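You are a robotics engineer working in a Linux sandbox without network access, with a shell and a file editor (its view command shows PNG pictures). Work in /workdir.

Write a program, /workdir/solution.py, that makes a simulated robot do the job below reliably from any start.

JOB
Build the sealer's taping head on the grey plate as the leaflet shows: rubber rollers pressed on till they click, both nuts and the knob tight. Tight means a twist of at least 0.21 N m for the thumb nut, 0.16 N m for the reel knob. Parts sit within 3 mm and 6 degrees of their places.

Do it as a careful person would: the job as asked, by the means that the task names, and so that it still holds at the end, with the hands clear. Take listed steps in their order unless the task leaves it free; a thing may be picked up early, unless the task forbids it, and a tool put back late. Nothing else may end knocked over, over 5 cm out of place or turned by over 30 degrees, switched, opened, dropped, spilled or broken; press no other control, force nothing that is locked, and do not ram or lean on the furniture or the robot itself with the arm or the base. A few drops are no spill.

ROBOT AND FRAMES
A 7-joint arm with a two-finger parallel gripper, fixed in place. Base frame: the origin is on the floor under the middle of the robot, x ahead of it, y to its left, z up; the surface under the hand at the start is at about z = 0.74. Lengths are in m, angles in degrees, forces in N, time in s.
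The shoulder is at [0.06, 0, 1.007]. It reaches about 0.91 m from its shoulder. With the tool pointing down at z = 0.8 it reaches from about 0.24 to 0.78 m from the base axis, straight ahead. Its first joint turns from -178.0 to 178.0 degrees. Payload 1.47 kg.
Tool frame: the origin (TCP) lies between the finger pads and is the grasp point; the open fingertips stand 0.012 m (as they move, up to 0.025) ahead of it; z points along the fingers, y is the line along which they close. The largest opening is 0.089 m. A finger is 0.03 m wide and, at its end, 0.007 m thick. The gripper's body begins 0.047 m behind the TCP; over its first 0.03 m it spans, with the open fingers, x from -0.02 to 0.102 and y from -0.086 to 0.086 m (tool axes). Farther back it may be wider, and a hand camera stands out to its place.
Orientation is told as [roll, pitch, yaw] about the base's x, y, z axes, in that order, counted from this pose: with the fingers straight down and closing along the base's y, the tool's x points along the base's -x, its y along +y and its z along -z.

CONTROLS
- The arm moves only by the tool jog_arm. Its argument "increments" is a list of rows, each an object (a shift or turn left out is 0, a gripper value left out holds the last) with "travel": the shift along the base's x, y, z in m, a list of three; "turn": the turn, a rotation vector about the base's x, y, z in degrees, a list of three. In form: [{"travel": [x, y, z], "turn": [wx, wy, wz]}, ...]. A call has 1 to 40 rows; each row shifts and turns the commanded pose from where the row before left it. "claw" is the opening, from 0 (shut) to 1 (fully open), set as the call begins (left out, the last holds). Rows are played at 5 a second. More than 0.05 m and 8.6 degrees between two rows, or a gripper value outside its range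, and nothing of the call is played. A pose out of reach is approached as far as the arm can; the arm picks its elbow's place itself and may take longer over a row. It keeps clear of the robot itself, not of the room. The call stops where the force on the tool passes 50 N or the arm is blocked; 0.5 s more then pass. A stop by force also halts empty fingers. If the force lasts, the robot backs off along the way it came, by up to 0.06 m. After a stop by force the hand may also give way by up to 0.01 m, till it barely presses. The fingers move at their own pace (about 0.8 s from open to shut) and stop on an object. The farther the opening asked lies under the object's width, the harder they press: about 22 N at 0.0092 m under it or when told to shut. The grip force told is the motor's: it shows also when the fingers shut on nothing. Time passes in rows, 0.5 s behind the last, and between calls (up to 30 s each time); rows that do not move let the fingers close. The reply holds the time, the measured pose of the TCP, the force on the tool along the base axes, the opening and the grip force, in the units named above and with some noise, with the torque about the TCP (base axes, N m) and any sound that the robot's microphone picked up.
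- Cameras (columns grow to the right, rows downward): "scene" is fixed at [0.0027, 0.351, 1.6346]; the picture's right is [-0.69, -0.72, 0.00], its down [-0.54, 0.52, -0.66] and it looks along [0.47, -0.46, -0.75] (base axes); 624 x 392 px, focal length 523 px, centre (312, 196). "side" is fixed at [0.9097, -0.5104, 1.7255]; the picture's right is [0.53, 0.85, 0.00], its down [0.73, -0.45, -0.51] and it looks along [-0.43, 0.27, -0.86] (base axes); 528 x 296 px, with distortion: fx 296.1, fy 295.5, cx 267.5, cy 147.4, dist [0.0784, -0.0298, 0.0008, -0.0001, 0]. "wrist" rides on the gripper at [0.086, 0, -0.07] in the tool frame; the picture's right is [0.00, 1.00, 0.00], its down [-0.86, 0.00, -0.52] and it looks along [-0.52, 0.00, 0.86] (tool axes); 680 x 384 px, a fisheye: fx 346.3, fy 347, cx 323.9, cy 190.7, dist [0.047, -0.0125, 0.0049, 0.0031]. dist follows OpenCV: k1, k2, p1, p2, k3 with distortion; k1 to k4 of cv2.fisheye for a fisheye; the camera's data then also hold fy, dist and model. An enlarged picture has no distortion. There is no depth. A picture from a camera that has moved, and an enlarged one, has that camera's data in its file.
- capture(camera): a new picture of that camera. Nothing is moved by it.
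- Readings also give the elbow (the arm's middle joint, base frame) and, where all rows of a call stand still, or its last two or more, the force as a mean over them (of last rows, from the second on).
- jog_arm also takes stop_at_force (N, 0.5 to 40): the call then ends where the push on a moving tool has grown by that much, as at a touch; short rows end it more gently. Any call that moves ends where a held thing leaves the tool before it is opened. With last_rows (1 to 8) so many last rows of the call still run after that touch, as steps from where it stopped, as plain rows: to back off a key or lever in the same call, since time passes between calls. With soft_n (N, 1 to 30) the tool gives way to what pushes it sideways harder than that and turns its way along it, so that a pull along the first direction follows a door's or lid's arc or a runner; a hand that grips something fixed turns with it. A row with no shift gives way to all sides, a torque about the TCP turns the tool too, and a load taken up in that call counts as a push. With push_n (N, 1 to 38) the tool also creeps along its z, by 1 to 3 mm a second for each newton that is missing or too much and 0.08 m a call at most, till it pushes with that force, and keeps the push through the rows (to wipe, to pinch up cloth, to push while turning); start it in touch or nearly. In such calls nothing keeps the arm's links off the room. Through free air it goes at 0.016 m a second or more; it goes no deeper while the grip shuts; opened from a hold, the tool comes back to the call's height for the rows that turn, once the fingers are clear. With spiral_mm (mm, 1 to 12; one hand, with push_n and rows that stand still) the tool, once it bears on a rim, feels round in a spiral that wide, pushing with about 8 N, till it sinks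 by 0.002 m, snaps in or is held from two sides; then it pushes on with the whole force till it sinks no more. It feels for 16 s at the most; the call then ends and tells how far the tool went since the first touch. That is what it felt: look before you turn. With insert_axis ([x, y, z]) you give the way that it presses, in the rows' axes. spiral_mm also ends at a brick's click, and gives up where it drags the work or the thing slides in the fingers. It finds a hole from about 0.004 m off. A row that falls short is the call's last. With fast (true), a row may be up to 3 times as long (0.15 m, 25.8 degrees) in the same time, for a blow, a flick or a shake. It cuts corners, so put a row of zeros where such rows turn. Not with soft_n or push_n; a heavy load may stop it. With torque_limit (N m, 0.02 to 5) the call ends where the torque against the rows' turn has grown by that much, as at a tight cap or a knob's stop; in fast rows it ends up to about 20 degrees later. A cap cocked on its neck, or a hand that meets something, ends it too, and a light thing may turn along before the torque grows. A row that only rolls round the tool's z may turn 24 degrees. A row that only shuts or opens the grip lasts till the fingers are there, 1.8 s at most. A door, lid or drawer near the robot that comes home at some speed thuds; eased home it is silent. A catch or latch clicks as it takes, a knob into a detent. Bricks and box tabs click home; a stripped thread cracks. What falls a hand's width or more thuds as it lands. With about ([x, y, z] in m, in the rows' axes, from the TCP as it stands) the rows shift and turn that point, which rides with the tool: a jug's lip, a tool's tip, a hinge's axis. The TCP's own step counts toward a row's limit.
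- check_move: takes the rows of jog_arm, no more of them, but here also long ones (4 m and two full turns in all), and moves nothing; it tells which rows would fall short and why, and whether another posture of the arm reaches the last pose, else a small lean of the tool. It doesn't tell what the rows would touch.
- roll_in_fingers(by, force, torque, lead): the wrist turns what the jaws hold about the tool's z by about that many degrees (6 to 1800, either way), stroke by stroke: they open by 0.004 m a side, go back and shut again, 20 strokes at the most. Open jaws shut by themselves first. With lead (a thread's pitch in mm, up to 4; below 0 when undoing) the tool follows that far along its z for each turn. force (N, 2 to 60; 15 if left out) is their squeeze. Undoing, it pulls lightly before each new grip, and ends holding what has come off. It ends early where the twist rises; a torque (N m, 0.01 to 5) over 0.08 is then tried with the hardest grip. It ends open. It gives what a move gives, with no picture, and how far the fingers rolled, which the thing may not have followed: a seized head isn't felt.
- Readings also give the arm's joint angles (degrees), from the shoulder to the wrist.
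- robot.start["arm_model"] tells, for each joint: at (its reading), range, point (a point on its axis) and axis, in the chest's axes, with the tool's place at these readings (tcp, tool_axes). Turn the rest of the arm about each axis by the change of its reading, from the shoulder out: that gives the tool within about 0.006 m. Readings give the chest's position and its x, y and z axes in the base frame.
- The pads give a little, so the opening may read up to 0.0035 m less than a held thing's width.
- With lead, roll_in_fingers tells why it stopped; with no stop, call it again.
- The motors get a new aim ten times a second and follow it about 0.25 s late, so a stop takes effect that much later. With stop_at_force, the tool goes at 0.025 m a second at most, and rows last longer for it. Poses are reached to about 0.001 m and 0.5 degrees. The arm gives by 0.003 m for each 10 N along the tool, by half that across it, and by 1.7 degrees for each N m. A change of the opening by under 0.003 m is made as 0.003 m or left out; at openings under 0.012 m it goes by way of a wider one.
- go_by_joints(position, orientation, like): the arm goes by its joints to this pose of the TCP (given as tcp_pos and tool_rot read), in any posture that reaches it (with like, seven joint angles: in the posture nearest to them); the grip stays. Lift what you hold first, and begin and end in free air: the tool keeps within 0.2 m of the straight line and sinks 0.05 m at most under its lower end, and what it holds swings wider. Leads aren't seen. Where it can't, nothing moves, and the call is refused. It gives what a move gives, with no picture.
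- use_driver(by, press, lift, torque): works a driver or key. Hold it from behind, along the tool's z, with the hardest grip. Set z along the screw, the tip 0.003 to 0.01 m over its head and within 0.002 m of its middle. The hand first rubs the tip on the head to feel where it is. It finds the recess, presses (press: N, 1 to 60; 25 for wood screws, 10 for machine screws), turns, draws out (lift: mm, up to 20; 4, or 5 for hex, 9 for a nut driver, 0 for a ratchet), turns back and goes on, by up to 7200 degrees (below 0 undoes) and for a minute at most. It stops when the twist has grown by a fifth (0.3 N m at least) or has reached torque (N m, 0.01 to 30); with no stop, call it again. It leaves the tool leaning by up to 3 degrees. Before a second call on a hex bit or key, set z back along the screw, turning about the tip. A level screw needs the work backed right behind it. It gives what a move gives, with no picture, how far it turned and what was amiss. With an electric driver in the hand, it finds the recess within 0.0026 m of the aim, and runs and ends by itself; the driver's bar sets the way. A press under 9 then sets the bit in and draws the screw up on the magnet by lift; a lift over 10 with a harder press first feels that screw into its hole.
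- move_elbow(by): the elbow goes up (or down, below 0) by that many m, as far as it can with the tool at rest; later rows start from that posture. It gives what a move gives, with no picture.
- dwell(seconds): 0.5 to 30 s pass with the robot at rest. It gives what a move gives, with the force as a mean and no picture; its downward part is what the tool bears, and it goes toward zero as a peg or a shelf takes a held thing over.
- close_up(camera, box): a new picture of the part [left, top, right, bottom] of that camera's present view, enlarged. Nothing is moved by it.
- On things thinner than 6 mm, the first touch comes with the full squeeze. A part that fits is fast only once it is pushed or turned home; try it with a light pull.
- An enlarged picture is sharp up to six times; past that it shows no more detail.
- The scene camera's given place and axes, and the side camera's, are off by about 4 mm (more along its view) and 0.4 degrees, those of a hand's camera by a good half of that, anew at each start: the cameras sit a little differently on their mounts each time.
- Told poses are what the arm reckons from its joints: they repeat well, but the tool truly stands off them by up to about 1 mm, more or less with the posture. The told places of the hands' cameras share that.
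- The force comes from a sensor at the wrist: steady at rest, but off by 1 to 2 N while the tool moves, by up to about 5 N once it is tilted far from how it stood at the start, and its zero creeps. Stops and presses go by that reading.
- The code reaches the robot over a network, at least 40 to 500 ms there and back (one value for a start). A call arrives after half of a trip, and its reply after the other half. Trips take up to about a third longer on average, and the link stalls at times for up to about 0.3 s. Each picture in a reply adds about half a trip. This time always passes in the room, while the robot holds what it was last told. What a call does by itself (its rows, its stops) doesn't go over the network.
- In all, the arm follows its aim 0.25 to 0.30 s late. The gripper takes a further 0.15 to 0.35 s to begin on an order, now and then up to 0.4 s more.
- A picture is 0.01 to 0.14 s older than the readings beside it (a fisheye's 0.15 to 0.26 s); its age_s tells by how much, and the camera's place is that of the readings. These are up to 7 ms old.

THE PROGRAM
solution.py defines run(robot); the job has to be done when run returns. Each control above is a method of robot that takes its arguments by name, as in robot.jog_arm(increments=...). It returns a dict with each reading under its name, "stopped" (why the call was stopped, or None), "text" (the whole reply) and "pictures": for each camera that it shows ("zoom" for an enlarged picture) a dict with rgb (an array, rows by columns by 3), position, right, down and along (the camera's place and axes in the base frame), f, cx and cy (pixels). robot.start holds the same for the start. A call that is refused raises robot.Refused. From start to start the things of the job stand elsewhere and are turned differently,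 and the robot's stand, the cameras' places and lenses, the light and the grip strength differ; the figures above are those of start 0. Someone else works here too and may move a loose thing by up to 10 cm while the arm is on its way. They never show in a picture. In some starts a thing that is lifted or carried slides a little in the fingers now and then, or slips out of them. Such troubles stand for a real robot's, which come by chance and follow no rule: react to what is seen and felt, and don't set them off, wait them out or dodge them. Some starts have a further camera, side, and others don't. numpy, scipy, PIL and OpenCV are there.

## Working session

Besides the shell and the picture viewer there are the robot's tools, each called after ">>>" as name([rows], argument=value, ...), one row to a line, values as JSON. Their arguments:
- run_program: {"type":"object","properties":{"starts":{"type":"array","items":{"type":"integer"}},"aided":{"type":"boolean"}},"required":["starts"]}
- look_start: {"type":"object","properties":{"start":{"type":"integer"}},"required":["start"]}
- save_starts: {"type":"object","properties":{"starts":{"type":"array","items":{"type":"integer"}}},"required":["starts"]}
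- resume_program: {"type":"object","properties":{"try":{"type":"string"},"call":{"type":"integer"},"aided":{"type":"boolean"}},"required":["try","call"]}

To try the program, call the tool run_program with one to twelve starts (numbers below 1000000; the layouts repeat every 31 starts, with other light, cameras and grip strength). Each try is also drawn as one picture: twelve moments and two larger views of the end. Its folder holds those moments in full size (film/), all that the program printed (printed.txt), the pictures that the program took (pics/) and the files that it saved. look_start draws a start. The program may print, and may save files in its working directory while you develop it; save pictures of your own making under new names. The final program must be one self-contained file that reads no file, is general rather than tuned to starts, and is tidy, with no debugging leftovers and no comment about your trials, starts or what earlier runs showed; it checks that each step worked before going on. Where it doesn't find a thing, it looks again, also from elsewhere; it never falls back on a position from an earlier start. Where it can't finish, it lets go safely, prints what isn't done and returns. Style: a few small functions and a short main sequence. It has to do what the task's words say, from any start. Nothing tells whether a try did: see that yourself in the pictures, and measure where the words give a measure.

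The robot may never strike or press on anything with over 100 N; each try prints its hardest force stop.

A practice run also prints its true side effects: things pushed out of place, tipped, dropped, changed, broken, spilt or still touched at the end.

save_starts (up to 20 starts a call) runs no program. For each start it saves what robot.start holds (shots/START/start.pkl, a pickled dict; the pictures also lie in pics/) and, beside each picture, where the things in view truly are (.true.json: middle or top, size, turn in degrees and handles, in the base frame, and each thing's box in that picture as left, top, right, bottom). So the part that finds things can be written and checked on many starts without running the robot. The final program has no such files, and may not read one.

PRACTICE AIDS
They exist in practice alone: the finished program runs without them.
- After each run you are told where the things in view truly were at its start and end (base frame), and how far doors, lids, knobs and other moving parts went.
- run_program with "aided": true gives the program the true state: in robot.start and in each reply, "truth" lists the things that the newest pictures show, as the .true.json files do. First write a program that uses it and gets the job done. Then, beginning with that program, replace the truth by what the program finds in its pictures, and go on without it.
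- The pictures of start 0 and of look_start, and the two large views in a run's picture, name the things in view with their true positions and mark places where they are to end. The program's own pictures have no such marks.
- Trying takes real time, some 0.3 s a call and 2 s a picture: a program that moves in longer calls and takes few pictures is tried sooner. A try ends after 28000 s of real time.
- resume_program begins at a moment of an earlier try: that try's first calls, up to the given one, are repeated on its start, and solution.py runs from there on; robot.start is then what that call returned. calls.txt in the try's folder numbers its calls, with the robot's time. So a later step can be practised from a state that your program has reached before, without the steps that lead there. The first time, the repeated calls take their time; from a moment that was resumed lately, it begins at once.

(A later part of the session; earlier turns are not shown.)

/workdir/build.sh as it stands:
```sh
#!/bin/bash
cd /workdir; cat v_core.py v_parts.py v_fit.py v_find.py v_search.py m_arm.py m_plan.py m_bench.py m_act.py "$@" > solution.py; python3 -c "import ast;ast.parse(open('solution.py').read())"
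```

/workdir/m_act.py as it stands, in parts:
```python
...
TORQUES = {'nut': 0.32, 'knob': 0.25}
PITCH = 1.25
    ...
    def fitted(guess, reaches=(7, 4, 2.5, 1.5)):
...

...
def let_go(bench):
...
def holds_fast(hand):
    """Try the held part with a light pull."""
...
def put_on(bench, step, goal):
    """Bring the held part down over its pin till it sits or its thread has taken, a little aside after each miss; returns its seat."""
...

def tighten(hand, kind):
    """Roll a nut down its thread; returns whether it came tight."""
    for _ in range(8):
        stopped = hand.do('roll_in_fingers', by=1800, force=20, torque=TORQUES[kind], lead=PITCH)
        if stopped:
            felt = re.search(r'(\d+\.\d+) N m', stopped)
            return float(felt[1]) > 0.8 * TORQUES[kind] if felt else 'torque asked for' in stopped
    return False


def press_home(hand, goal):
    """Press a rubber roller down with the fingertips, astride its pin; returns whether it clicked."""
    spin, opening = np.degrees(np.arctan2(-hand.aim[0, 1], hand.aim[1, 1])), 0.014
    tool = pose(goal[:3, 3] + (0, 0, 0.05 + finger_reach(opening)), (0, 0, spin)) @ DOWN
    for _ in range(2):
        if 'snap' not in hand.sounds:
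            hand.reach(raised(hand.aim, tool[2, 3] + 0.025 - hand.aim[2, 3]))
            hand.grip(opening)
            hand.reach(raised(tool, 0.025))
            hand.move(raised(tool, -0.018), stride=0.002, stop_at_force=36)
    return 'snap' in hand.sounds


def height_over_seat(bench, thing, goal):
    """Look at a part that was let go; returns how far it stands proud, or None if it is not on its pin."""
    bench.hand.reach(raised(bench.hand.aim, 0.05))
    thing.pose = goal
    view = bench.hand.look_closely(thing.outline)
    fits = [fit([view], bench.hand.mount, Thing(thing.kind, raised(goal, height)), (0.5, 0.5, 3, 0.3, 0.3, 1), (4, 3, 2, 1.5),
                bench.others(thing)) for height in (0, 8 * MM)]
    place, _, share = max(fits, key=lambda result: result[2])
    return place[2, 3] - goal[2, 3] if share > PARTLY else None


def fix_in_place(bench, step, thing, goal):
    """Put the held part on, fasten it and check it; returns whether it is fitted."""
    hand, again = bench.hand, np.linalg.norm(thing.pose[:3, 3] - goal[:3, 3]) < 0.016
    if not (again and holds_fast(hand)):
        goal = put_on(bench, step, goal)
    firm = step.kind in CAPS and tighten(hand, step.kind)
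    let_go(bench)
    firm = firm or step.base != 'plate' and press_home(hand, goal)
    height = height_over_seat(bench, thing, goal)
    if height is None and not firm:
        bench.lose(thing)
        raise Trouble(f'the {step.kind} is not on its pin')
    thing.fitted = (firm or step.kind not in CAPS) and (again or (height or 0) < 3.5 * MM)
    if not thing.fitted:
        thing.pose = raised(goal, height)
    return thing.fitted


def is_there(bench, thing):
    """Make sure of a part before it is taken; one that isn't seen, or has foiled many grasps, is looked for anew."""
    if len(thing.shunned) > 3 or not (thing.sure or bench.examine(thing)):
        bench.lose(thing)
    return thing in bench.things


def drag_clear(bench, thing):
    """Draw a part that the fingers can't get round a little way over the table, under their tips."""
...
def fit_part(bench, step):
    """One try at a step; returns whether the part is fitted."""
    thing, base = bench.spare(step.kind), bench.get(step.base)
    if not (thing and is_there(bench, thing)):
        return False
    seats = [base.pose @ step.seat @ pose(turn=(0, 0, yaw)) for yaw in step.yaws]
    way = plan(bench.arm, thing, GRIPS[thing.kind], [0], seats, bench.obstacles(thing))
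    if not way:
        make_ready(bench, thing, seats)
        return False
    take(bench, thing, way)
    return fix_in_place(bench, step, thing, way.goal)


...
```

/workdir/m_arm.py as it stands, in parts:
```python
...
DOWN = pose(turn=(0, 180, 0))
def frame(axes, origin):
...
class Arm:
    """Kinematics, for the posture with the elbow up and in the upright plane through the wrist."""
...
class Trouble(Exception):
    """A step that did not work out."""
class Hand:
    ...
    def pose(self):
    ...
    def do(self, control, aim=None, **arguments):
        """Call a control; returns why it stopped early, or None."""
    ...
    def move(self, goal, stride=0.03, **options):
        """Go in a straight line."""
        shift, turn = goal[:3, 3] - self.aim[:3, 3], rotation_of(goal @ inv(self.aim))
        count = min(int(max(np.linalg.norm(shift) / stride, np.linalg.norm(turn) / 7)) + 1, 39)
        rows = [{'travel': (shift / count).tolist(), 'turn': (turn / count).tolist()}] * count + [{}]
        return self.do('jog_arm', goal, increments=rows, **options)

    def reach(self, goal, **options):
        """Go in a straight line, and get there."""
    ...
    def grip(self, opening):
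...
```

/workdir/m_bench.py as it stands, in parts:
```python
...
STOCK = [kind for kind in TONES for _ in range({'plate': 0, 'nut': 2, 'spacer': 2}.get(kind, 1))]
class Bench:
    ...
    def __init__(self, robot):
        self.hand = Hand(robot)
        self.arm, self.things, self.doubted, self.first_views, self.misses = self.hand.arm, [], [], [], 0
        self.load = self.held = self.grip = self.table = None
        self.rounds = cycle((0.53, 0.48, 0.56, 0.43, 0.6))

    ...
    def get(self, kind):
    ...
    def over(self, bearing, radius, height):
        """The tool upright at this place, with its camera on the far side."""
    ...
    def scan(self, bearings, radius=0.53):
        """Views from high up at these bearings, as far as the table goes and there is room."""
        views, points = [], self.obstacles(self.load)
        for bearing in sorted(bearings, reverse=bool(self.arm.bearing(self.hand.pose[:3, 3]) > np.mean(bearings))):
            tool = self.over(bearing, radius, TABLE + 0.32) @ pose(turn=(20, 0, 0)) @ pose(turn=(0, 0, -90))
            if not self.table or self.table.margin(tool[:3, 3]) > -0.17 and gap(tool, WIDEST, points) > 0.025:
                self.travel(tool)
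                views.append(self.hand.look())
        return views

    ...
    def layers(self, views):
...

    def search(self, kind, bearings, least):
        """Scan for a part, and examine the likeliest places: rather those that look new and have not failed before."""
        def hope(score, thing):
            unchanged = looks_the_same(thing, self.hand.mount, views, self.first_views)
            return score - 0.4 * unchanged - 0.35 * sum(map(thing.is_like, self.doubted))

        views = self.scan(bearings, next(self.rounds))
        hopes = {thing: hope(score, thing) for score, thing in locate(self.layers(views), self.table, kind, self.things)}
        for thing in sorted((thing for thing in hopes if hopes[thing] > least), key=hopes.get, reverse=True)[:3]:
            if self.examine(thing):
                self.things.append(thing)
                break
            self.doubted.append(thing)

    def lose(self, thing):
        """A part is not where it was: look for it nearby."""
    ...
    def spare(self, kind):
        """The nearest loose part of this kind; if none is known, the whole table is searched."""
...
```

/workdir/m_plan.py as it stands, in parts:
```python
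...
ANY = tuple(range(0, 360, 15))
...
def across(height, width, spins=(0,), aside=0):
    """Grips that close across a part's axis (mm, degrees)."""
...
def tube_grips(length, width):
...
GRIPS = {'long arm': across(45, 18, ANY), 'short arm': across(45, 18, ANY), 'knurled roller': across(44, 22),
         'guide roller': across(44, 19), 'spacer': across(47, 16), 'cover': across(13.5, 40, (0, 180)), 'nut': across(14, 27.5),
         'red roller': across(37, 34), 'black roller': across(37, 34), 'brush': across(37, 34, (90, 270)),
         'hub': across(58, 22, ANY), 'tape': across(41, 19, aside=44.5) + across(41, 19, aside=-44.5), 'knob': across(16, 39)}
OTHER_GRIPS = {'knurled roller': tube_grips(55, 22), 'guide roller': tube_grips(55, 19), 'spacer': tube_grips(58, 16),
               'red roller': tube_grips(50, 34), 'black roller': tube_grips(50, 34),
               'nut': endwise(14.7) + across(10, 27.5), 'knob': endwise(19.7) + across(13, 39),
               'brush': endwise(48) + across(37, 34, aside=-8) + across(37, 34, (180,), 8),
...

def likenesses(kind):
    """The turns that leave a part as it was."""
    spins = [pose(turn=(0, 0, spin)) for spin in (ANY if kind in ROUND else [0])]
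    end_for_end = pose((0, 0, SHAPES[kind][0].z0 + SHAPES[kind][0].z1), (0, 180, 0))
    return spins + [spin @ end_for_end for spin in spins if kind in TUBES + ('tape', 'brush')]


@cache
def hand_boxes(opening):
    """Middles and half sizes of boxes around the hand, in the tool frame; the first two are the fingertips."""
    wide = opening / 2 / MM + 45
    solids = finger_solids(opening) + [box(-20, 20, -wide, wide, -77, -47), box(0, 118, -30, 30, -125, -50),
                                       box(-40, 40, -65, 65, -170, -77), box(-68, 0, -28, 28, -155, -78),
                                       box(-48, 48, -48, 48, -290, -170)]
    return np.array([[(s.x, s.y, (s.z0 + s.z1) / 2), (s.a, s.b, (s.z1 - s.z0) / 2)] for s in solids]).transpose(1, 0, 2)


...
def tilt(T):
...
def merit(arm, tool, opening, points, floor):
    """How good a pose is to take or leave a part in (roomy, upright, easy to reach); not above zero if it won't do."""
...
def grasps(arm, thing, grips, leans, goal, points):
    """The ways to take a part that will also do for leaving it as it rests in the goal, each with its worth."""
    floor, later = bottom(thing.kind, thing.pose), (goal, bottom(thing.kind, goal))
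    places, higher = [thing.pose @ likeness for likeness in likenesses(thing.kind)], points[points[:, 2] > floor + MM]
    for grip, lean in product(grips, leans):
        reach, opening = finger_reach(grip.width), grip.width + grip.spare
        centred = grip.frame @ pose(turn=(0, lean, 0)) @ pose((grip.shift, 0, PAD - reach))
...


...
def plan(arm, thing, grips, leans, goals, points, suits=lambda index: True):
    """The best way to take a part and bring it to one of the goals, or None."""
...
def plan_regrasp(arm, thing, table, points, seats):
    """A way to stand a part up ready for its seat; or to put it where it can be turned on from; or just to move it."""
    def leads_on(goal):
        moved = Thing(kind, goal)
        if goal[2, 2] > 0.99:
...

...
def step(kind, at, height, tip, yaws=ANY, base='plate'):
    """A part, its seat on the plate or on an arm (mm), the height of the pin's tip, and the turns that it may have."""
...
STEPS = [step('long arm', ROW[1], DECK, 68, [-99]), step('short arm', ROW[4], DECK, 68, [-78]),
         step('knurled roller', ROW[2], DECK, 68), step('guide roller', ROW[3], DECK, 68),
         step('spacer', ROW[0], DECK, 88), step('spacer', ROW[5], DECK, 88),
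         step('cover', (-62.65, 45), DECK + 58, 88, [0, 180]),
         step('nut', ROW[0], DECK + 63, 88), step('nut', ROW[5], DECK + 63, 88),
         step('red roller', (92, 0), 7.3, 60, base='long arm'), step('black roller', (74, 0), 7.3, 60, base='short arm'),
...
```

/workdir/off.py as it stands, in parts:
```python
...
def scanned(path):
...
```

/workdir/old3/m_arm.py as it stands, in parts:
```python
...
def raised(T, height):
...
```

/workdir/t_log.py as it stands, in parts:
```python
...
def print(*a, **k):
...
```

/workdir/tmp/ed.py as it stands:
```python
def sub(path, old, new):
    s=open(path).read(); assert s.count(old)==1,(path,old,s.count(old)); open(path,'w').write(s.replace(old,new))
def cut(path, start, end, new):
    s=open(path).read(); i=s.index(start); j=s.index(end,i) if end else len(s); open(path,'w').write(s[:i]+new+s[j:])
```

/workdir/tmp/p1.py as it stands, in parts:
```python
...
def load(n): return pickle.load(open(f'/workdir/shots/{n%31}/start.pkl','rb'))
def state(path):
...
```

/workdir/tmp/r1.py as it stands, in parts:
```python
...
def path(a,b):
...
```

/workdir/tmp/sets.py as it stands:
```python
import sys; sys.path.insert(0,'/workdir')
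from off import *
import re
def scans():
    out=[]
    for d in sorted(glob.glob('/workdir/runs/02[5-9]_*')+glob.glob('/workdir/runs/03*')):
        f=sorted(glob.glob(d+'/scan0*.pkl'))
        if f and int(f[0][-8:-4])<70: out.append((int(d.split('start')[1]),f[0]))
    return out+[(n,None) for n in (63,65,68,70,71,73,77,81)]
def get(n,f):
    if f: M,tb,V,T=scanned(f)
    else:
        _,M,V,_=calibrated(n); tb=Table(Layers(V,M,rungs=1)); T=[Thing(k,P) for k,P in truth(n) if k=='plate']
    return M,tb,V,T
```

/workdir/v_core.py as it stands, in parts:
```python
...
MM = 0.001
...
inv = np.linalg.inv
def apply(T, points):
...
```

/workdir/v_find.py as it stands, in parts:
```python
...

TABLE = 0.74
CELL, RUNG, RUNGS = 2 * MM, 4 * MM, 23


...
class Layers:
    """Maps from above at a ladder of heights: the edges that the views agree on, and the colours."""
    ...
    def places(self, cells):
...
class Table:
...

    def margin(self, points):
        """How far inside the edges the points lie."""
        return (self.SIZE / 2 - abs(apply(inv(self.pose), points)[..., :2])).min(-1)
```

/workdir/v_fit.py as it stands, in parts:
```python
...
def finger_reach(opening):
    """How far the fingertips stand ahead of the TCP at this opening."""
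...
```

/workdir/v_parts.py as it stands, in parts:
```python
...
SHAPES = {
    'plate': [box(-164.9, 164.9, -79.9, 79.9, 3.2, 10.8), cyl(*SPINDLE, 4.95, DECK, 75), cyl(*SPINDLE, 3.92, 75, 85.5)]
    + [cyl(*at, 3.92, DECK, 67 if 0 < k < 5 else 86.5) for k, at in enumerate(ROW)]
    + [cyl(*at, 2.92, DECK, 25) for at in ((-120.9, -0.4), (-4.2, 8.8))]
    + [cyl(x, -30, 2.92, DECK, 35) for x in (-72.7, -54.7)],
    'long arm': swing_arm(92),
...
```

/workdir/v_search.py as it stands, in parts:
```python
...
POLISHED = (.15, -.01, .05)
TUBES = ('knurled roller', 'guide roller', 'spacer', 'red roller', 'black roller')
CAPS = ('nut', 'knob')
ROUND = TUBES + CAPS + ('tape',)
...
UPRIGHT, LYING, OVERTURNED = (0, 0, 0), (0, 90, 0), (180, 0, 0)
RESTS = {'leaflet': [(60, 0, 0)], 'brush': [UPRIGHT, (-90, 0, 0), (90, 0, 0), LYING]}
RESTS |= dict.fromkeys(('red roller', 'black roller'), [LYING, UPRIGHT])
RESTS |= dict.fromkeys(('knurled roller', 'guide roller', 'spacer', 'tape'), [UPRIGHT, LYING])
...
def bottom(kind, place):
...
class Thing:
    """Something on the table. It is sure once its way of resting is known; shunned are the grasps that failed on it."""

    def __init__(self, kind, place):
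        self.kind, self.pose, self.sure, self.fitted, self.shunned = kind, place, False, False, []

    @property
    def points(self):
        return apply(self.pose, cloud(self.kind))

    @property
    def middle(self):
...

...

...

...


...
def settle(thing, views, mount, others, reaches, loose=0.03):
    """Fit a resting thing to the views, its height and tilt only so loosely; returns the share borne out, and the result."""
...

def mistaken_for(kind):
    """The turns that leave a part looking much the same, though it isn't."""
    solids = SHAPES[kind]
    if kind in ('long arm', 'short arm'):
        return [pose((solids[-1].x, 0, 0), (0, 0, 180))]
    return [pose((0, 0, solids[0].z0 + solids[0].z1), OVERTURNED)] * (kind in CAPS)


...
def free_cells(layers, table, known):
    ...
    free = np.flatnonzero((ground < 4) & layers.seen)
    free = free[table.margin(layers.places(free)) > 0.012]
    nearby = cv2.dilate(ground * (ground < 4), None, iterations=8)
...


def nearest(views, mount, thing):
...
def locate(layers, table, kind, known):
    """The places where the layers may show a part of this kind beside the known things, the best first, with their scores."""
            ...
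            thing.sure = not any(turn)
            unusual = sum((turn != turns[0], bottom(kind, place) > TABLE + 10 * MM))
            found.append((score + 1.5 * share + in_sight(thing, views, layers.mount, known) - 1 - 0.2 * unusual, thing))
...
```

View /workdir/tmp/tb2.png

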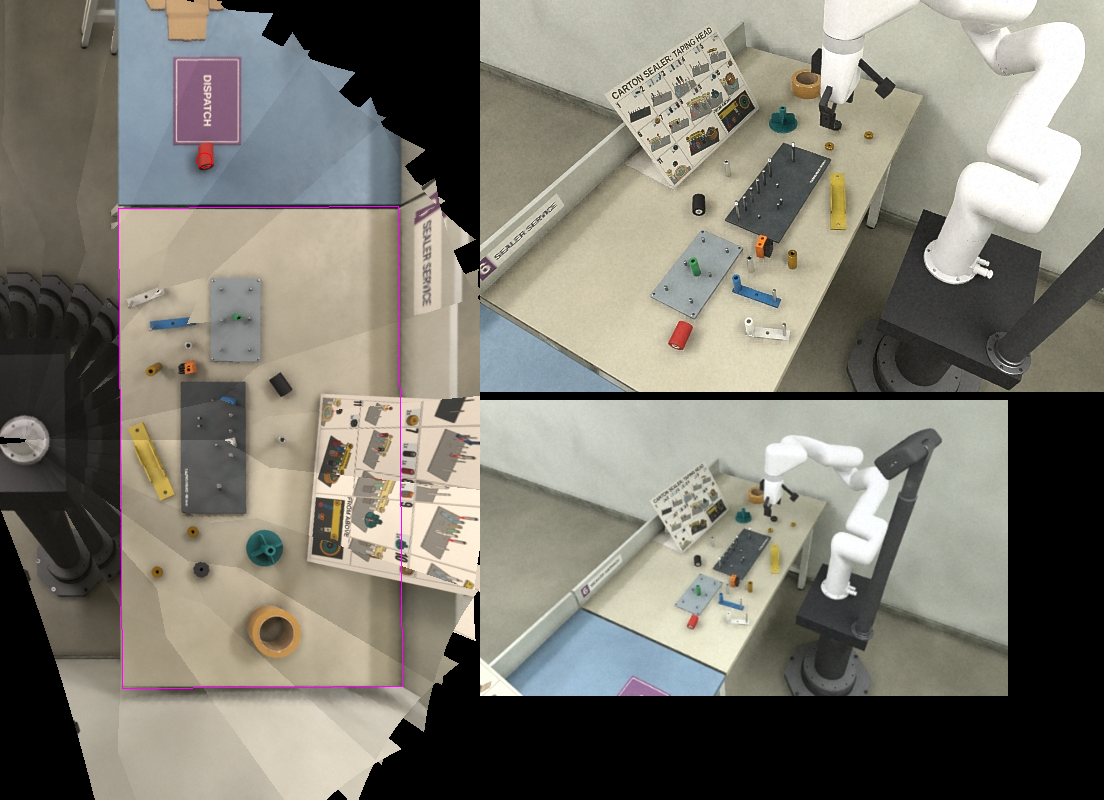

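```bash
cd /workdir && for d in runs/038_*; do echo == $d; grep -E "SOUNDS|SWEEP|s36|s10|seat .*roller" $d/log.txt | sed 's/  */ /g' | cut -c1-170 | head -14; done 2>&1 | head -70
```

```text
== runs/038_start250
== runs/038_start255
 146 jog_ s10 F [ 0. 0.4 -0.5] z 119.1 w 33.6 g 23 row 3: 
 156 jog_ s36 F [-0.7 -0.4 3. ] z 93.8 w 14.1 g 0 row 22: 
 160 jog_ s36 F [-1. -0.7 1.7] z 94.0 w 13.4 g 1 row 22: 
 162 seat red roller -0.5 1.00 
 162 SOUNDS [{'name': 'rubber roller', 'centre': [0.321, 0.315, 0.784], 'size': [0.034, 0.034, 0.05], 'yaw': -83.0, 'tilt': 180, 'foot_top_z': [0.759, 0.809]}]
 178 SWEEP 0.1:-0 1.0:-0 1.8:-1 3.5:-1 4.2:-1 5.2:-1 6.0:-1 6.7:-0 8.5:-1 9.2:-1 10.2:-1 11.0:-1
 199 SWEEP 10.9:-1 9.6:-1 8.7:-1 7.2:-1 6.3:-0 5.0:-1 3.9:-1 2.8:-1 2.8:-1 1.8:-1 0.6:-1 -0.6:-1 -0.7:2 -0.7:5 -0.7:7 -0.7:10 -0.8:12 -0.8:14 -0.8:16 -0.8:19
 216 SWEEP -0.8:16 -0.8:14 -0.8:11 -0.8:10 -0.8:6 -0.7:5 -0.7:3 -0.7:0 0.3:-1 1.2:-1 2.0:-1 3.4:-1 4.4:-1 4.9:-1 5.9:-1 6.9:-1
 275 jog_ s36 F [-0.8 -0.6 1.9] z 94.0 w 13.4 g 0 row 22: 
 279 jog_ s36 F [-1.1 -1.4 3. ] z 93.7 w 13.4 g 0 row 22: 
 281 seat black roller -0.4 0.96 
 281 SOUNDS [{'name': 'rubber roller', 'centre': [0.43, 0.235, 0.784], 'size': [0.034, 0.034, 0.05], 'yaw': -153.0, 'tilt': 180, 'foot_top_z': [0.759, 0.809]}]
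 297 SWEEP 0.6:0 1.6:0 2.6:-0 3.2:-0 4.3:-0 5.1:-1 5.8:-1 7.6:-0 8.5:-1 9.2:-1 10.1:-0 11.1:-0
 318 SWEEP 11.1:-0 9.8:-0 8.9:-0 7.4:-0 6.4:-0 5.2:0 4.2:-0 2.9:-0 3.0:-0 2.0:-0 0.7:-0 -0.4:0 -0.4:3 -0.4:5 -0.4:7 -0.4:9 -0.4:12 -0.5:14 -0.5:15 -0.5:17
== runs/038_start257
 144 jog_ s10 F [-0.1 0.3 0.8] z 70.5 w 33.6 g 28 row 13: 
 149 jog_ s36 F [-0.8 -0.5 2.7] z 94.6 w 14.1 g 0 row 21: snap 
 151 seat red roller 0.7 1.00 
 151 SOUNDS snap [{'name': 'rubber roller', 'centre': [0.423, 0.261, 0.784], 'size': [0.034, 0.034, 0.05], 'yaw': 46.0, 'tilt': 0, 'foot_top_z': [0.759, 0.809]}]
 167 SWEEP -0.2:0 1.0:0 1.5:-1 3.2:-1 3.7:-1 5.0:-1 5.7:-1 6.9:-1 7.8:-1 8.8:-1 10.2:-1 10.5:-1
 188 SWEEP 10.1:-1 8.5:-1 8.0:-1 6.4:-1 6.0:-1 4.7:-1 4.2:-1 2.8:-1 2.4:-1 0.8:-1 -0.0:-1 -0.7:-0 -0.7:3 -0.7:5 -0.7:7 -0.7:10 -0.8:12 -0.8:14 -0.8:16 -0.8:18
 205 SWEEP -0.8:16 -0.8:14 -0.8:12 -0.8:10 -0.8:7 -0.7:5 -0.7:3 -0.7:0 -0.3:-1 1.3:-1 2.2:-1 2.7:-1 4.4:-1 4.9:-1 6.0:-1 6.8:-1
 255 jog_ s10 F [-0.1 0.1 1.3] z 70.4 w 33.6 g 28 row 13: 
 260 jog_ s36 F [-2.2 -0.8 4.2] z 94.5 w 13.7 g 0 row 23: snap 
 262 seat black roller -0.0 0.97 
 262 SOUNDS snap [{'name': 'rubber roller', 'centre': [0.526, 0.175, 0.784], 'size': [0.034, 0.034, 0.05], 'yaw': 69.0, 'tilt': 0, 'foot_top_z': [0.759, 0.809]}]
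 278 SWEEP 0.1:0 0.9:0 2.0:-1 2.4:-1 4.1:-1 5.0:-1 6.4:-1 6.9:-1 7.9:-1 9.0:-1 11.1:-1 11.7:-1
 299 SWEEP 11.2:-1 9.6:-1 9.2:-1 7.8:-1 7.3:-1 5.8:-1 5.3:-1 4.0:-1 2.7:-2 2.5:-1 1.3:-1 -0.2:-1 -0.3:2 -0.3:4 -0.3:6 -0.3:8 -0.4:10 -0.4:12 -0.2:14 -0.2:16
 316 SWEEP -0.2:14 -0.2:12 -0.2:10 -0.2:8 -0.1:6 -0.1:5 -0.1:3 -0.1:0 0.3:-1 0.9:-1 2.2:-1 3.1:-1 3.7:-1 5.4:-1 5.9:-1 7.3:-2
== runs/038_start261
 162 jog_ s10 F [0.1 0. 0.6] z 70.5 w 34.0 g 26 row 13: 
 167 jog_ s36 F [-1. 0.1 1.3] z 94.6 w 13.7 g 0 row 21: snap 
 169 seat red roller 0.2 1.00 
 169 SOUNDS snap [{'name': 'rubber roller', 'centre': [0.383, 0.032, 0.784], 'size': [0.034, 0.034, 0.05], 'yaw': -66.0, 'tilt': 0, 'foot_top_z': [0.759, 0.809]}]
 185 SWEEP 0.1:-0 1.2:-0 2.0:-2 2.8:-2 4.3:-2 4.8:-2 5.9:-2 7.0:-2 8.1:-2 9.4:-2 10.1:-2 10.8:-2
 206 SWEEP 10.3:-2 9.0:-1 8.5:-2 7.2:-2 6.1:-1 4.9:-2 4.3:-2 3.1:-2 2.0:-1 1.3:-1 0.4:-1 -0.5:-1 -0.6:2 -0.7:5 -0.7:8 -0.7:11 -0.7:13 -0.7:16 -0.7:18 -0.7:21
 223 SWEEP -0.7:18 -0.7:16 -0.7:13 -0.7:11 -0.7:8 -0.7:6 -0.7:3 -0.7:0 -0.2:-1 1.2:-2 2.3:-2 2.8:-1 4.1:-2 4.6:-2 6.4:-2 6.9:-2
 279 jog_ s10 F [-0.1 0.4 0.9] z 68.7 w 34.0 g 26 row 13: 
 284 jog_ s36 F [-1.4 0.5 2.6] z 94.4 w 13.7 g 0 row 22: 
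 288 jog_ s36 F [0.1 0.1 1.2] z 94.4 w 13.7 g 0 row 21: 
 290 seat black roller -0.7 0.95 
 290 SOUNDS [{'name': 'rubber roller', 'centre': [0.408, -0.1, 0.784], 'size': [0.034, 0.034, 0.05], 'yaw': 163.0, 'tilt': 180, 'foot_top_z': [0.759, 0.809]}]
 306 SWEEP 0.5:0 1.4:0 2.3:-0 3.0:-1 4.0:-1 5.6:-1 6.4:-1 7.1:-1 8.1:-1 8.9:-1 9.7:-1 11.3:-1
 327 SWEEP 9.9:-1 9.0:-1 7.7:-0 7.8:-0 6.4:-1 5.3:-1 4.2:-0 3.0:-0 1.8:-0 0.4:-1 0.5:-1 -0.1:-1 -0.2:2 -0.2:5 -0.2:8 -0.2:10 -0.2:12 -0.7:15 -0.7:16 -0.7:19
```

```bash
cd /workdir && for d in runs/03[0-8]_*; do grep -E "s36|snap|seat .*roller" $d/log.txt | awk -v d=$d '/s36/{s=s (/snap/?"S":"-"); next} /snap/{s=s "e"} /seat (red|black)/{printf "%s%s ", s, (s==""?"0":""); s=""} END{print d}'; done | awk 'NF>1' | awk '{for(i=1;i<NF;i++)c[$i]++} END{for(k in c)print k,c[k]}'; grep -l "s36" runs/03*/log.txt | wc -l; grep -h "heard\|snap" runs/037_*/log.txt | grep -v s36 | head
```

```text
eS 1
S 26
0 4
e-- 1
-- 20
26grep: runs/031_start0/log.txt: No such file or directory
```

```bash
cd /workdir && mkdir -p old7 && cp v_*.py m_*.py old7/ && grep -h -A1 "left the tool" runs/0[23]*/log.txt | grep -c "jog_\|go_b\|roll"; grep -h -A1 "\(jog_\|go_b\|roll\).*left the tool" runs/0[23]*/log.txt | grep -v "left the tool" | grep -v '^--' | head; head -c 900 runs/037_start255/calls.txt; grep -i roll_in runs/037_start255/calls.txt | head -5 | cut -c1-300
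cat > tmp/e7.py <<'E'
from ed import *
import os; os.chdir('/workdir')
sub('v_search.py', """TUBES = ('knurled roller', 'guide roller', 'spacer', 'red roller', 'black roller')
""", """RUBBERS = ('red roller', 'black roller')
TUBES = ('knurled roller', 'guide roller', 'spacer') + RUBBERS
""")
sub('v_search.py', "RESTS |= dict.fromkeys(('red roller', 'black roller'), [LYING, UPRIGHT])", "RESTS |= dict.fromkeys(RUBBERS, [LYING, UPRIGHT])")
sub('v_search.py', '''    """Something on the table. It is sure once its way of resting is known; shunned are the grasps that failed on it."""

    def __init__(self, kind, place):
        self.kind, self.pose, self.sure, self.fitted, self.shunned = kind, place, False, False, []
''', '''    """Something on the table.

    It is sure once its way of resting is known, and keyed once its two like ends are told apart;
    shunned are the grasps that failed on it.
    """

    def __init__(self, kind, place, keyed=False):
        self.kind, self.pose, self.keyed, self.sure, self.fitted, self.shunned = kind, place, keyed, False, False, []
''')
sub('v_search.py', '''def mistaken_for(kind):
    """The turns that leave a part looking much the same, though it isn't."""
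    solids = SHAPES[kind]
    if kind in ('long arm', 'short arm'):
        return [pose((solids[-1].x, 0, 0), (0, 0, 180))]
    return [pose((0, 0, solids[0].z0 + solids[0].z1), OVERTURNED)] * (kind in CAPS)
''', '''def end_for_end(kind):
    return pose((0, 0, SHAPES[kind][0].z0 + SHAPES[kind][0].z1), (0, 180, 0))


def mistaken_for(kind):
    """The turns that leave a part looking much the same, though it isn't."""
    if kind in ('long arm', 'short arm'):
        return [pose((SHAPES[kind][-1].x, 0, 0), (0, 0, 180))]
    return [end_for_end(kind)] * (kind in CAPS)
''')
sub('v_search.py', "free = free[table.margin(layers.places(free)) > 0.012]", "free = free[table.margin(layers.places(free), NEXT_TABLE) > 0.012]")
sub('v_search.py', "unusual = sum((turn != turns[0], bottom(kind, place) > TABLE + 10 * MM))", "unusual = sum((turn != turns[0], bottom(kind, place) > TABLE + 10 * MM, table.margin(thing.middle) < 0))")
sub('v_find.py', "TABLE = 0.74\n", "TABLE = 0.74\nNEXT_TABLE = 0.3  # how far past the table's left end, where another one adjoins, a part is still looked for\n")
sub('v_find.py', '''    def margin(self, points):
        """How far inside the edges the points lie."""
        return (self.SIZE / 2 - abs(apply(inv(self.pose), points)[..., :2])).min(-1)
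''', '''    def margin(self, points, longer=0):
        """How far inside the edges the points lie, were the table so much longer at its left end."""
        half = (0, longer / 2)
        return (self.SIZE / 2 + half - abs(apply(inv(self.pose), points)[..., :2] - half)).min(-1)
''')
sub('m_plan.py', """               'red roller': tube_grips(50, 34), 'black roller': tube_grips(50, 34),
""", """               'red roller': tube_grips(50, 34) + across(13, 34), 'black roller': tube_grips(50, 34) + across(13, 34),
""")
cut('m_plan.py', "def likenesses(kind):", "@cache\ndef hand_boxes", '''def likenesses(thing):
    """The turns that leave a part as it was."""
    spins = [pose(turn=(0, 0, spin)) for spin in (ANY if thing.kind in ROUND else [0])]
    reversible = thing.kind in TUBES + ('tape', 'brush') and not thing.keyed
    return spins + [spin @ end_for_end(thing.kind) for spin in spins if reversible]


''')
sub('m_plan.py', "likenesses(thing.kind)]", "likenesses(thing)]")
sub('m_plan.py', "moved = Thing(kind, goal)", "moved = Thing(kind, goal, thing.keyed)")
sub('m_arm.py', '''        return self.do('jog_arm', goal, increments=rows, **options)
''', '''        stopped = self.do('jog_arm', goal, increments=rows, **options)
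        if stopped and 'left the tool' in stopped:
            raise Trouble('the part has slipped out of the fingers')
        return stopped
''')
sub('m_bench.py', "self.load = self.held = self.grip = self.table = None", "self.load = self.held = self.grip = self.table = self.wanted = None")
sub('m_bench.py', "self.table.margin(tool[:3, 3]) > -0.17", "self.table.margin(tool[:3, 3], NEXT_TABLE) > -0.17")
sub('m_bench.py', '''    def search(self, kind, bearings, least):
''', '''    def on_its_seat(self, views):
        """A score like that of a place on the table, for the wanted part being on its pin already."""
        mount = self.hand.mount
        share, thing = settle(self.wanted, nearest(views, mount, self.wanted)[:3], mount, self.things, (4, 3, 2, 1.5))
        return 0.5 + 1.5 * share, thing

    def search(self, kind, bearings, least):
''')
sub('m_bench.py', '''        hopes = {thing: hope(score, thing) for score, thing in locate(self.layers(views), self.table, kind, self.things)}
''', '''        places = locate(self.layers(views), self.table, kind, self.things) + [self.on_its_seat(views)]
        hopes = {thing: hope(score, thing) for score, thing in places if thing.kind == kind}
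''')
cut('m_act.py', "def tighten(hand, kind):", "def height_over_seat", '''def tighten(hand, kind):
    """Roll a nut down its thread; returns whether it came tight."""
    for _ in range(8):
        stopped = hand.do('roll_in_fingers', by=1800, force=20, torque=TORQUES[kind], lead=PITCH)
        if stopped:
            print(f'{kind}: {stopped}')
            felt = re.search(r'(\\d+\\.\\d+) N m', stopped)
            return float(felt[1]) > 0.8 * TORQUES[kind] if felt else 'torque asked for' in stopped
    return False


def press_home(hand, goal):
    """Press a rubber roller down with the fingertips, astride its pin; returns whether it has clicked."""
    spin, opening = np.degrees(np.arctan2(-hand.aim[0, 1], hand.aim[1, 1])), 0.014
    tool = pose(goal[:3, 3] + (0, 0, 0.05 + finger_reach(opening)), (0, 0, spin)) @ DOWN
    if 'snap' not in hand.sounds:
        hand.reach(raised(hand.aim, tool[2, 3] + 0.025 - hand.aim[2, 3]))
        hand.grip(opening)
        hand.reach(raised(tool, 0.025))
        hand.move(raised(tool, -0.021), stride=0.002, stop_at_force=36)
        hand.reach(raised(tool, 5 * MM))
    print('rubber roller:', 'clicked' if 'snap' in hand.sounds else 'no click')
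    return 'snap' in hand.sounds


''')
cut('m_act.py', "def fix_in_place", "def is_there", '''def fix_in_place(bench, step, thing, goal):
    """Put the held part on, fasten it and check it; returns whether it is fitted.

    A rubber roller that goes right down without a click is upside down, and will be turned over.
    """
    hand, again = bench.hand, np.linalg.norm(thing.pose[:3, 3] - goal[:3, 3]) < 0.016
    fast = again and holds_fast(hand)
    if not fast:
        goal = put_on(bench, step, goal)
    firm = step.kind in CAPS and tighten(hand, step.kind)
    let_go(bench)
    firm = firm or step.kind in RUBBERS and (press_home(hand, goal) or fast)
    height = height_over_seat(bench, thing, goal)
    if height is None and not firm:
        bench.lose(thing)
        raise Trouble(f'the {step.kind} is not on its pin')
    seated = again or (height or 0) < 3.5 * MM
    thing.fitted = seated and (firm or step.kind not in CAPS + RUBBERS)
    if not thing.fitted:
        thing.pose = raised(goal, height)
        if seated and step.kind in RUBBERS:
            thing.pose, thing.keyed = thing.pose @ end_for_end(step.kind), True
    return thing.fitted


''')
sub('m_act.py', '''    thing, base = bench.spare(step.kind), bench.get(step.base)
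    if not (thing and is_there(bench, thing)):
        return False
    seats = [base.pose @ step.seat @ pose(turn=(0, 0, yaw)) for yaw in step.yaws]
''', '''    seats = [bench.get(step.base).pose @ step.seat @ pose(turn=(0, 0, yaw)) for yaw in step.yaws]
    bench.wanted = Thing(step.kind, seats[0])
    thing = bench.spare(step.kind)
    if not (thing and is_there(bench, thing)):
        return False
''')
E
cd tmp && python3 e7.py && cd .. && ./build.sh
```

```text
58
  83     jog_ shut F [-0.2 -0.1 -0.4] z 144.4 w 0.0 g 23   
1 2.4 s go_by_joints
2 4.5 s jog_arm
3 4.7 s capture
4 6.9 s go_by_joints
5 8.9 s jog_arm
6 9.2 s capture
7 11.4 s go_by_joints
8 13.4 s jog_arm
9 13.7 s capture
10 15.3 s go_by_joints
11 16.5 s jog_arm
12 16.8 s capture
13 18.2 s go_by_joints
14 19.4 s jog_arm
15 19.7 s capture
16 21.2 s go_by_joints
17 22.5 s jog_arm
18 22.7 s capture
19 24.3 s go_by_joints
20 25.5 s jog_arm
21 25.8 s capture
22 28.0 s go_by_joints
23 30.0 s jog_arm
24 30.3 s capture
25 31.9 s go_by_joints
26 33.1 s jog_arm
27 33.4 s capture
28 34.8 s go_by_joints
29 36.0 s jog_arm
30 36.3 s capture
31 44.5 s go_by_joints
32 45.7 s jog_arm
33 46.0 s capture
34 56.6 s go_by_joints
35 57.9 s jog_arm
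36 58.1 s capture
37 61.1 s go_by_joints
38 62.3 s jog_arm
39 62.6 s capture
40 63.9 s jog_arm
41 66.7 s go_by_joints
42 67.9 s jog_arm
43 68.2 s capture
44 71.1 s go_by_joints
45 72.4 s jog_arm
46 72.6 s capture
47 105.6 s j250 567.7 s roll_in_fingers
251 630.9 s roll_in_fingers
252 667.6 s roll_in_fingers
304 841.2 s roll_in_fingers
305 904.1 s roll_in_fingers
```

```bash
cd /workdir/tmp && cat > r9.py <<'E'
from p1 import *
from multiprocessing import Pool
import time
def work(d):
    out=[d[-12:]]
    for k in (9,10):
        fs=[f for f in sorted(glob.glob(d+'/state0*.pkl')) if pickle.load(open(f,'rb'))[4]==k+1]
        if not fs: continue
        arm,tb,things=state(fs[0]); step=STEPS[k]
        t=[o for o in things if o.kind==step.kind][0]; base=[o for o in things if o.kind==step.base][0].pose
        t.pose=t.pose@end_for_end(t.kind); t.keyed=True; t.fitted=False
        pts=np.vstack([o.points for o in things if o is not t]+[arm.column,tb.wall])
        seats=[base@step.seat@pose(turn=(0,0,y)) for y in step.yaws]; o=[]; t0=time.time(); r=np.hypot(*(t.middle-arm.shoulder)[:2])
        for _ in range(5):
            w=plan(arm,t,GRIPS[t.kind],[0],seats,pts)
            if w: o.append('fit'); break
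            w=plan_regrasp(arm,t,tb,pts,seats)
            if not w: o.append('NONE'); break
            g=w.goal@inv(w.place)@w.tool
            o.append('%s h%.0f %.0f>%.0f:%.0f m%.0f'%('*'*(w.grip.spare<.012),w.grip.frame[2,3]/MM,tilt(w.tool),tilt(g),np.degrees(np.arccos(np.clip(w.goal[2,2],-1,1))),merit(arm,w.tool,w.grip.width+w.grip.spare,pts,bottom(t.kind,t.pose)))); t.pose=w.goal
        out.append(f'  {t.kind[:3]} r{r:.2f} '+' | '.join(o)+' %.0fs'%(time.time()-t0))
    return '\n'.join(out)
if __name__=='__main__':
    D={}
    for d in sorted(glob.glob('/workdir/runs/03[0-7]_*')+glob.glob('/workdir/runs/02[89]_*')):
        if any(pickle.load(open(f,'rb'))[4]==11 for f in glob.glob(d+'/state0*.pkl')): D[int(d.split('start')[1])%31]=d
    print('\n'.join(Pool(4).map(work,list(D.values()),1)))
E
nproc; time OMP_NUM_THREADS=1 timeout 560 python3 r9.py
```

```text
2
037_start257
  red r0.44  h37 60>30:90 m26 |  h37 55>35:0 m43 | fit 9s
  bla r0.49  h37 60>30:90 m32 |  h37 55>35:0 m43 | fit 9s
028_start187
  red r0.47  h37 60>30:90 m23 |  h37 55>35:0 m43 | fit 12s
  bla r0.48  h37 60>30:90 m31 |  h37 55>35:0 m43 | fit 12s
037_start259
  red r0.42  h37 60>30:90 m25 |  h37 55>35:0 m43 | fit 11s
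  bla r0.47  h37 60>30:90 m27 |  h37 55>35:0 m43 | fit 11s
028_start200
  red r0.48  h37 60>30:90 m25 |  h37 55>35:0 m43 | fit 10s
  bla r0.53  h37 60>30:90 m31 |  h37 55>35:0 m43 | fit 10s
037_start263
  red r0.61  h37 60>30:90 m27 |  h37 33>60:0 m34 | fit 9s
  bla r0.53  h37 60>30:90 m28 |  h37 33>60:0 m34 | fit 8s
028_start202
  red r0.47  h37 60>30:90 m24 |  h37 55>35:0 m43 | fit 9s
  bla r0.52  h37 60>30:90 m32 |  h37 55>35:0 m43 | fit 9s
030_start217
  red r0.36  h37 60>30:90 m25 |  h37 33>60:0 m34 | fit 8s
  bla r0.44  h37 60>30:90 m26 |  h37 33>60:0 m34 | fit 8s
037_start250
  red r0.44  h37 60>30:90 m26 |  h37 30>60:0 m47 | fit 8s
  bla r0.45  h37 60>30:90 m25 |  h37 30>60:0 m48 | fit 8s
030_start220
  red r0.40  h37 60>30:90 m25 |  h37 55>35:0 m43 | fit 9s
  bla r0.47  h37 60>30:90 m32 |  h37 55>35:0 m43 | fit 10s
030_start221
  red r0.40  h37 60>30:90 m25 |  h37 50>40:0 m45 | fit 8s
  bla r0.45  h37 60>30:90 m26 |  h37 33>60:0 m34 | fit 9s
030_start222
  red r0.52  h37 60>30:90 m32 |  h37 55>35:0 m43 | fit 9s
  bla r0.56  h37 60>30:90 m32 |  h37 55>35:0 m43 | fit 11s
030_start227
  red r0.39  h37 60>30:90 m26 |  h37 33>60:0 m34 | fit 8s
  bla r0.49  h37 60>30:90 m27 |  h37 33>60:0 m35 | fit 9s
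030_start229
  red r0.37  h37 60>30:90 m25 |  h37 33>60:0 m35 | fit 9s
  bla r0.45  h37 60>30:90 m27 |  h37 33>60:0 m35 | fit 10s
033_start223
  red r0.33  h37 60>30:90 m25 |  h37 33>60:0 m34 | fit 9s
  bla r0.40  h37 60>30:90 m27 |  h37 33>60:0 m34 | fit 10s
033_start225
  red r0.58  h37 60>30:90 m32 |  h37 55>35:0 m43 | fit 13s
  bla r0.56  h37 60>30:90 m32 |  h37 55>35:0 m43 | fit 12s
037_start261
  red r0.32  h37 60>30:90 m24 |  h37 55>35:0 m43 | fit 12s
  bla r0.36  h37 60>30:90 m27 |  h37 55>35:0 m43 | fit 13s
033_start235
  red r0.49  h37 60>30:90 m32 |  h37 50>40:0 m45 | fit 9s
  bla r0.55  h37 60>30:90 m32 |  h37 50>40:0 m45 | fit 8s
037_start255
  red r0.41  h37 60>30:90 m27 |  h37 55>35:0 m43 | fit 11s
  bla r0.43  h37 60>30:90 m25 |  h37 55>35:0 m43 | fit 9s
037_start265
  red r0.39  h37 60>30:90 m25 |  h37 55>35:0 m43 | fit 10s
  bla r0.45  h37 60>30:90 m27 |  h37 55>35:0 m43 | fit 6s
037_start267
  red r0.62  h37 60>30:90 m27 |  h37 55>35:0 m43 | fit 9s
  bla r0.53  h37 60>30:90 m27 |  h37 55>35:0 m43 | fit 5s
real	1m39.500s
user	3m12.982s
sys	0m1.891s
```

```bash
cd /workdir/tmp && cat > r10.py <<'E'
from p1 import *
from multiprocessing import Pool
def work(a):
    n,f=a; M,tb,V,T=scanned(f); L=Layers(V,M,tb.white); out=[]; things=[]
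    st=sorted(glob.glob(os.path.dirname(f)+'/state0*.pkl'))[0]
    M=pickle.load(open(st,'rb'))[0]; L=Layers(V,M,tb.white); ref=[Thing(k,P) for k,P,_ in pickle.load(open(st,'rb'))[3]]
    things=[ref[0]]
    for kind in STOCK:
        C=locate(L,tb,kind,things)
        off=[(round(s,2),c.middle.round(2)) for s,c in C if tb.margin(c.middle)<0][:1]
        if off and off[0][0]>.6: out.append(f'{kind} best {C[0][0]:.2f} off {off}')
        things+=[t for s,t in C[:1] if s>1.05]
    return f'{n}: '+'; '.join(out)
if __name__=='__main__':
    for f in ('scan0137','scan0176'):
        M,tb,V,T=scanned(f'/workdir/runs/038_start250/{f}.pkl')
        C=locate(Layers(V,M,tb.white),tb,'red roller',T); print([(round(s,2),c.middle.round(3)) for s,c in C[:3]])
    arm=Arm(load(250)); t=C[0][1]; pts=np.vstack([o.points for o in T]+[arm.column,tb.wall])
    w=plan_regrasp(arm,t,tb,pts,[]); print(w and tilt(w.tool))
    D={n%31:(n,f) for n,f in scans() if f and glob.glob(os.path.dirname(f)+'/state0*.pkl')}
    print('\n'.join(Pool(2).map(work,[D[k] for k in (0,1,2,3,4,5,8,13)],1)))
E
time OMP_NUM_THREADS=1 timeout 570 python3 r10.py
```

```text
[(np.float64(2.05), array([0.51, 0.7 , 0.76])), (np.float64(0.94), array([0.49, 0.7 , 0.76])), (np.float64(0.94), array([0.5 , 0.68, 0.76]))]
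[(np.float64(1.88), array([0.51, 0.7 , 0.76])), (np.float64(1.01), array([0.5 , 0.7 , 0.76])), (np.float64(0.99), array([0.5 , 0.69, 0.76]))]
49.650654022772
217: long arm best 2.01 off [(np.float64(1.14), array([0.85, 0.4 , 0.75]))]
187: long arm best 2.04 off [(np.float64(0.98), array([0.08, 0.77, 0.75]))]
250: long arm best 2.12 off [(np.float64(0.89), array([0.35, 0.59, 0.75]))]
220: long arm best 2.01 off [(np.float64(1.1), array([0.75, 0.39, 0.75]))]
221: long arm best 2.21 off [(np.float64(0.97), array([0.67, 0.39, 0.75]))]
222: long arm best 2.12 off [(np.float64(1.22), array([-0.03,  0.6 ,  0.75]))]
225: long arm best 1.85 off [(np.float64(0.88), array([-0.07,  0.63,  0.75]))]
261: long arm best 2.20 off [(np.float64(1.14), array([0.54, 0.49, 0.75]))]
real	5m50.550s
user	11m3.751s
sys	0m4.429s
```

```bash
cd /workdir && sed -i 's/^def fit_part(bench, step):\n    BENCH/&/' t_log.py && ./build.sh t_log.py
```

```text
(no output)
```

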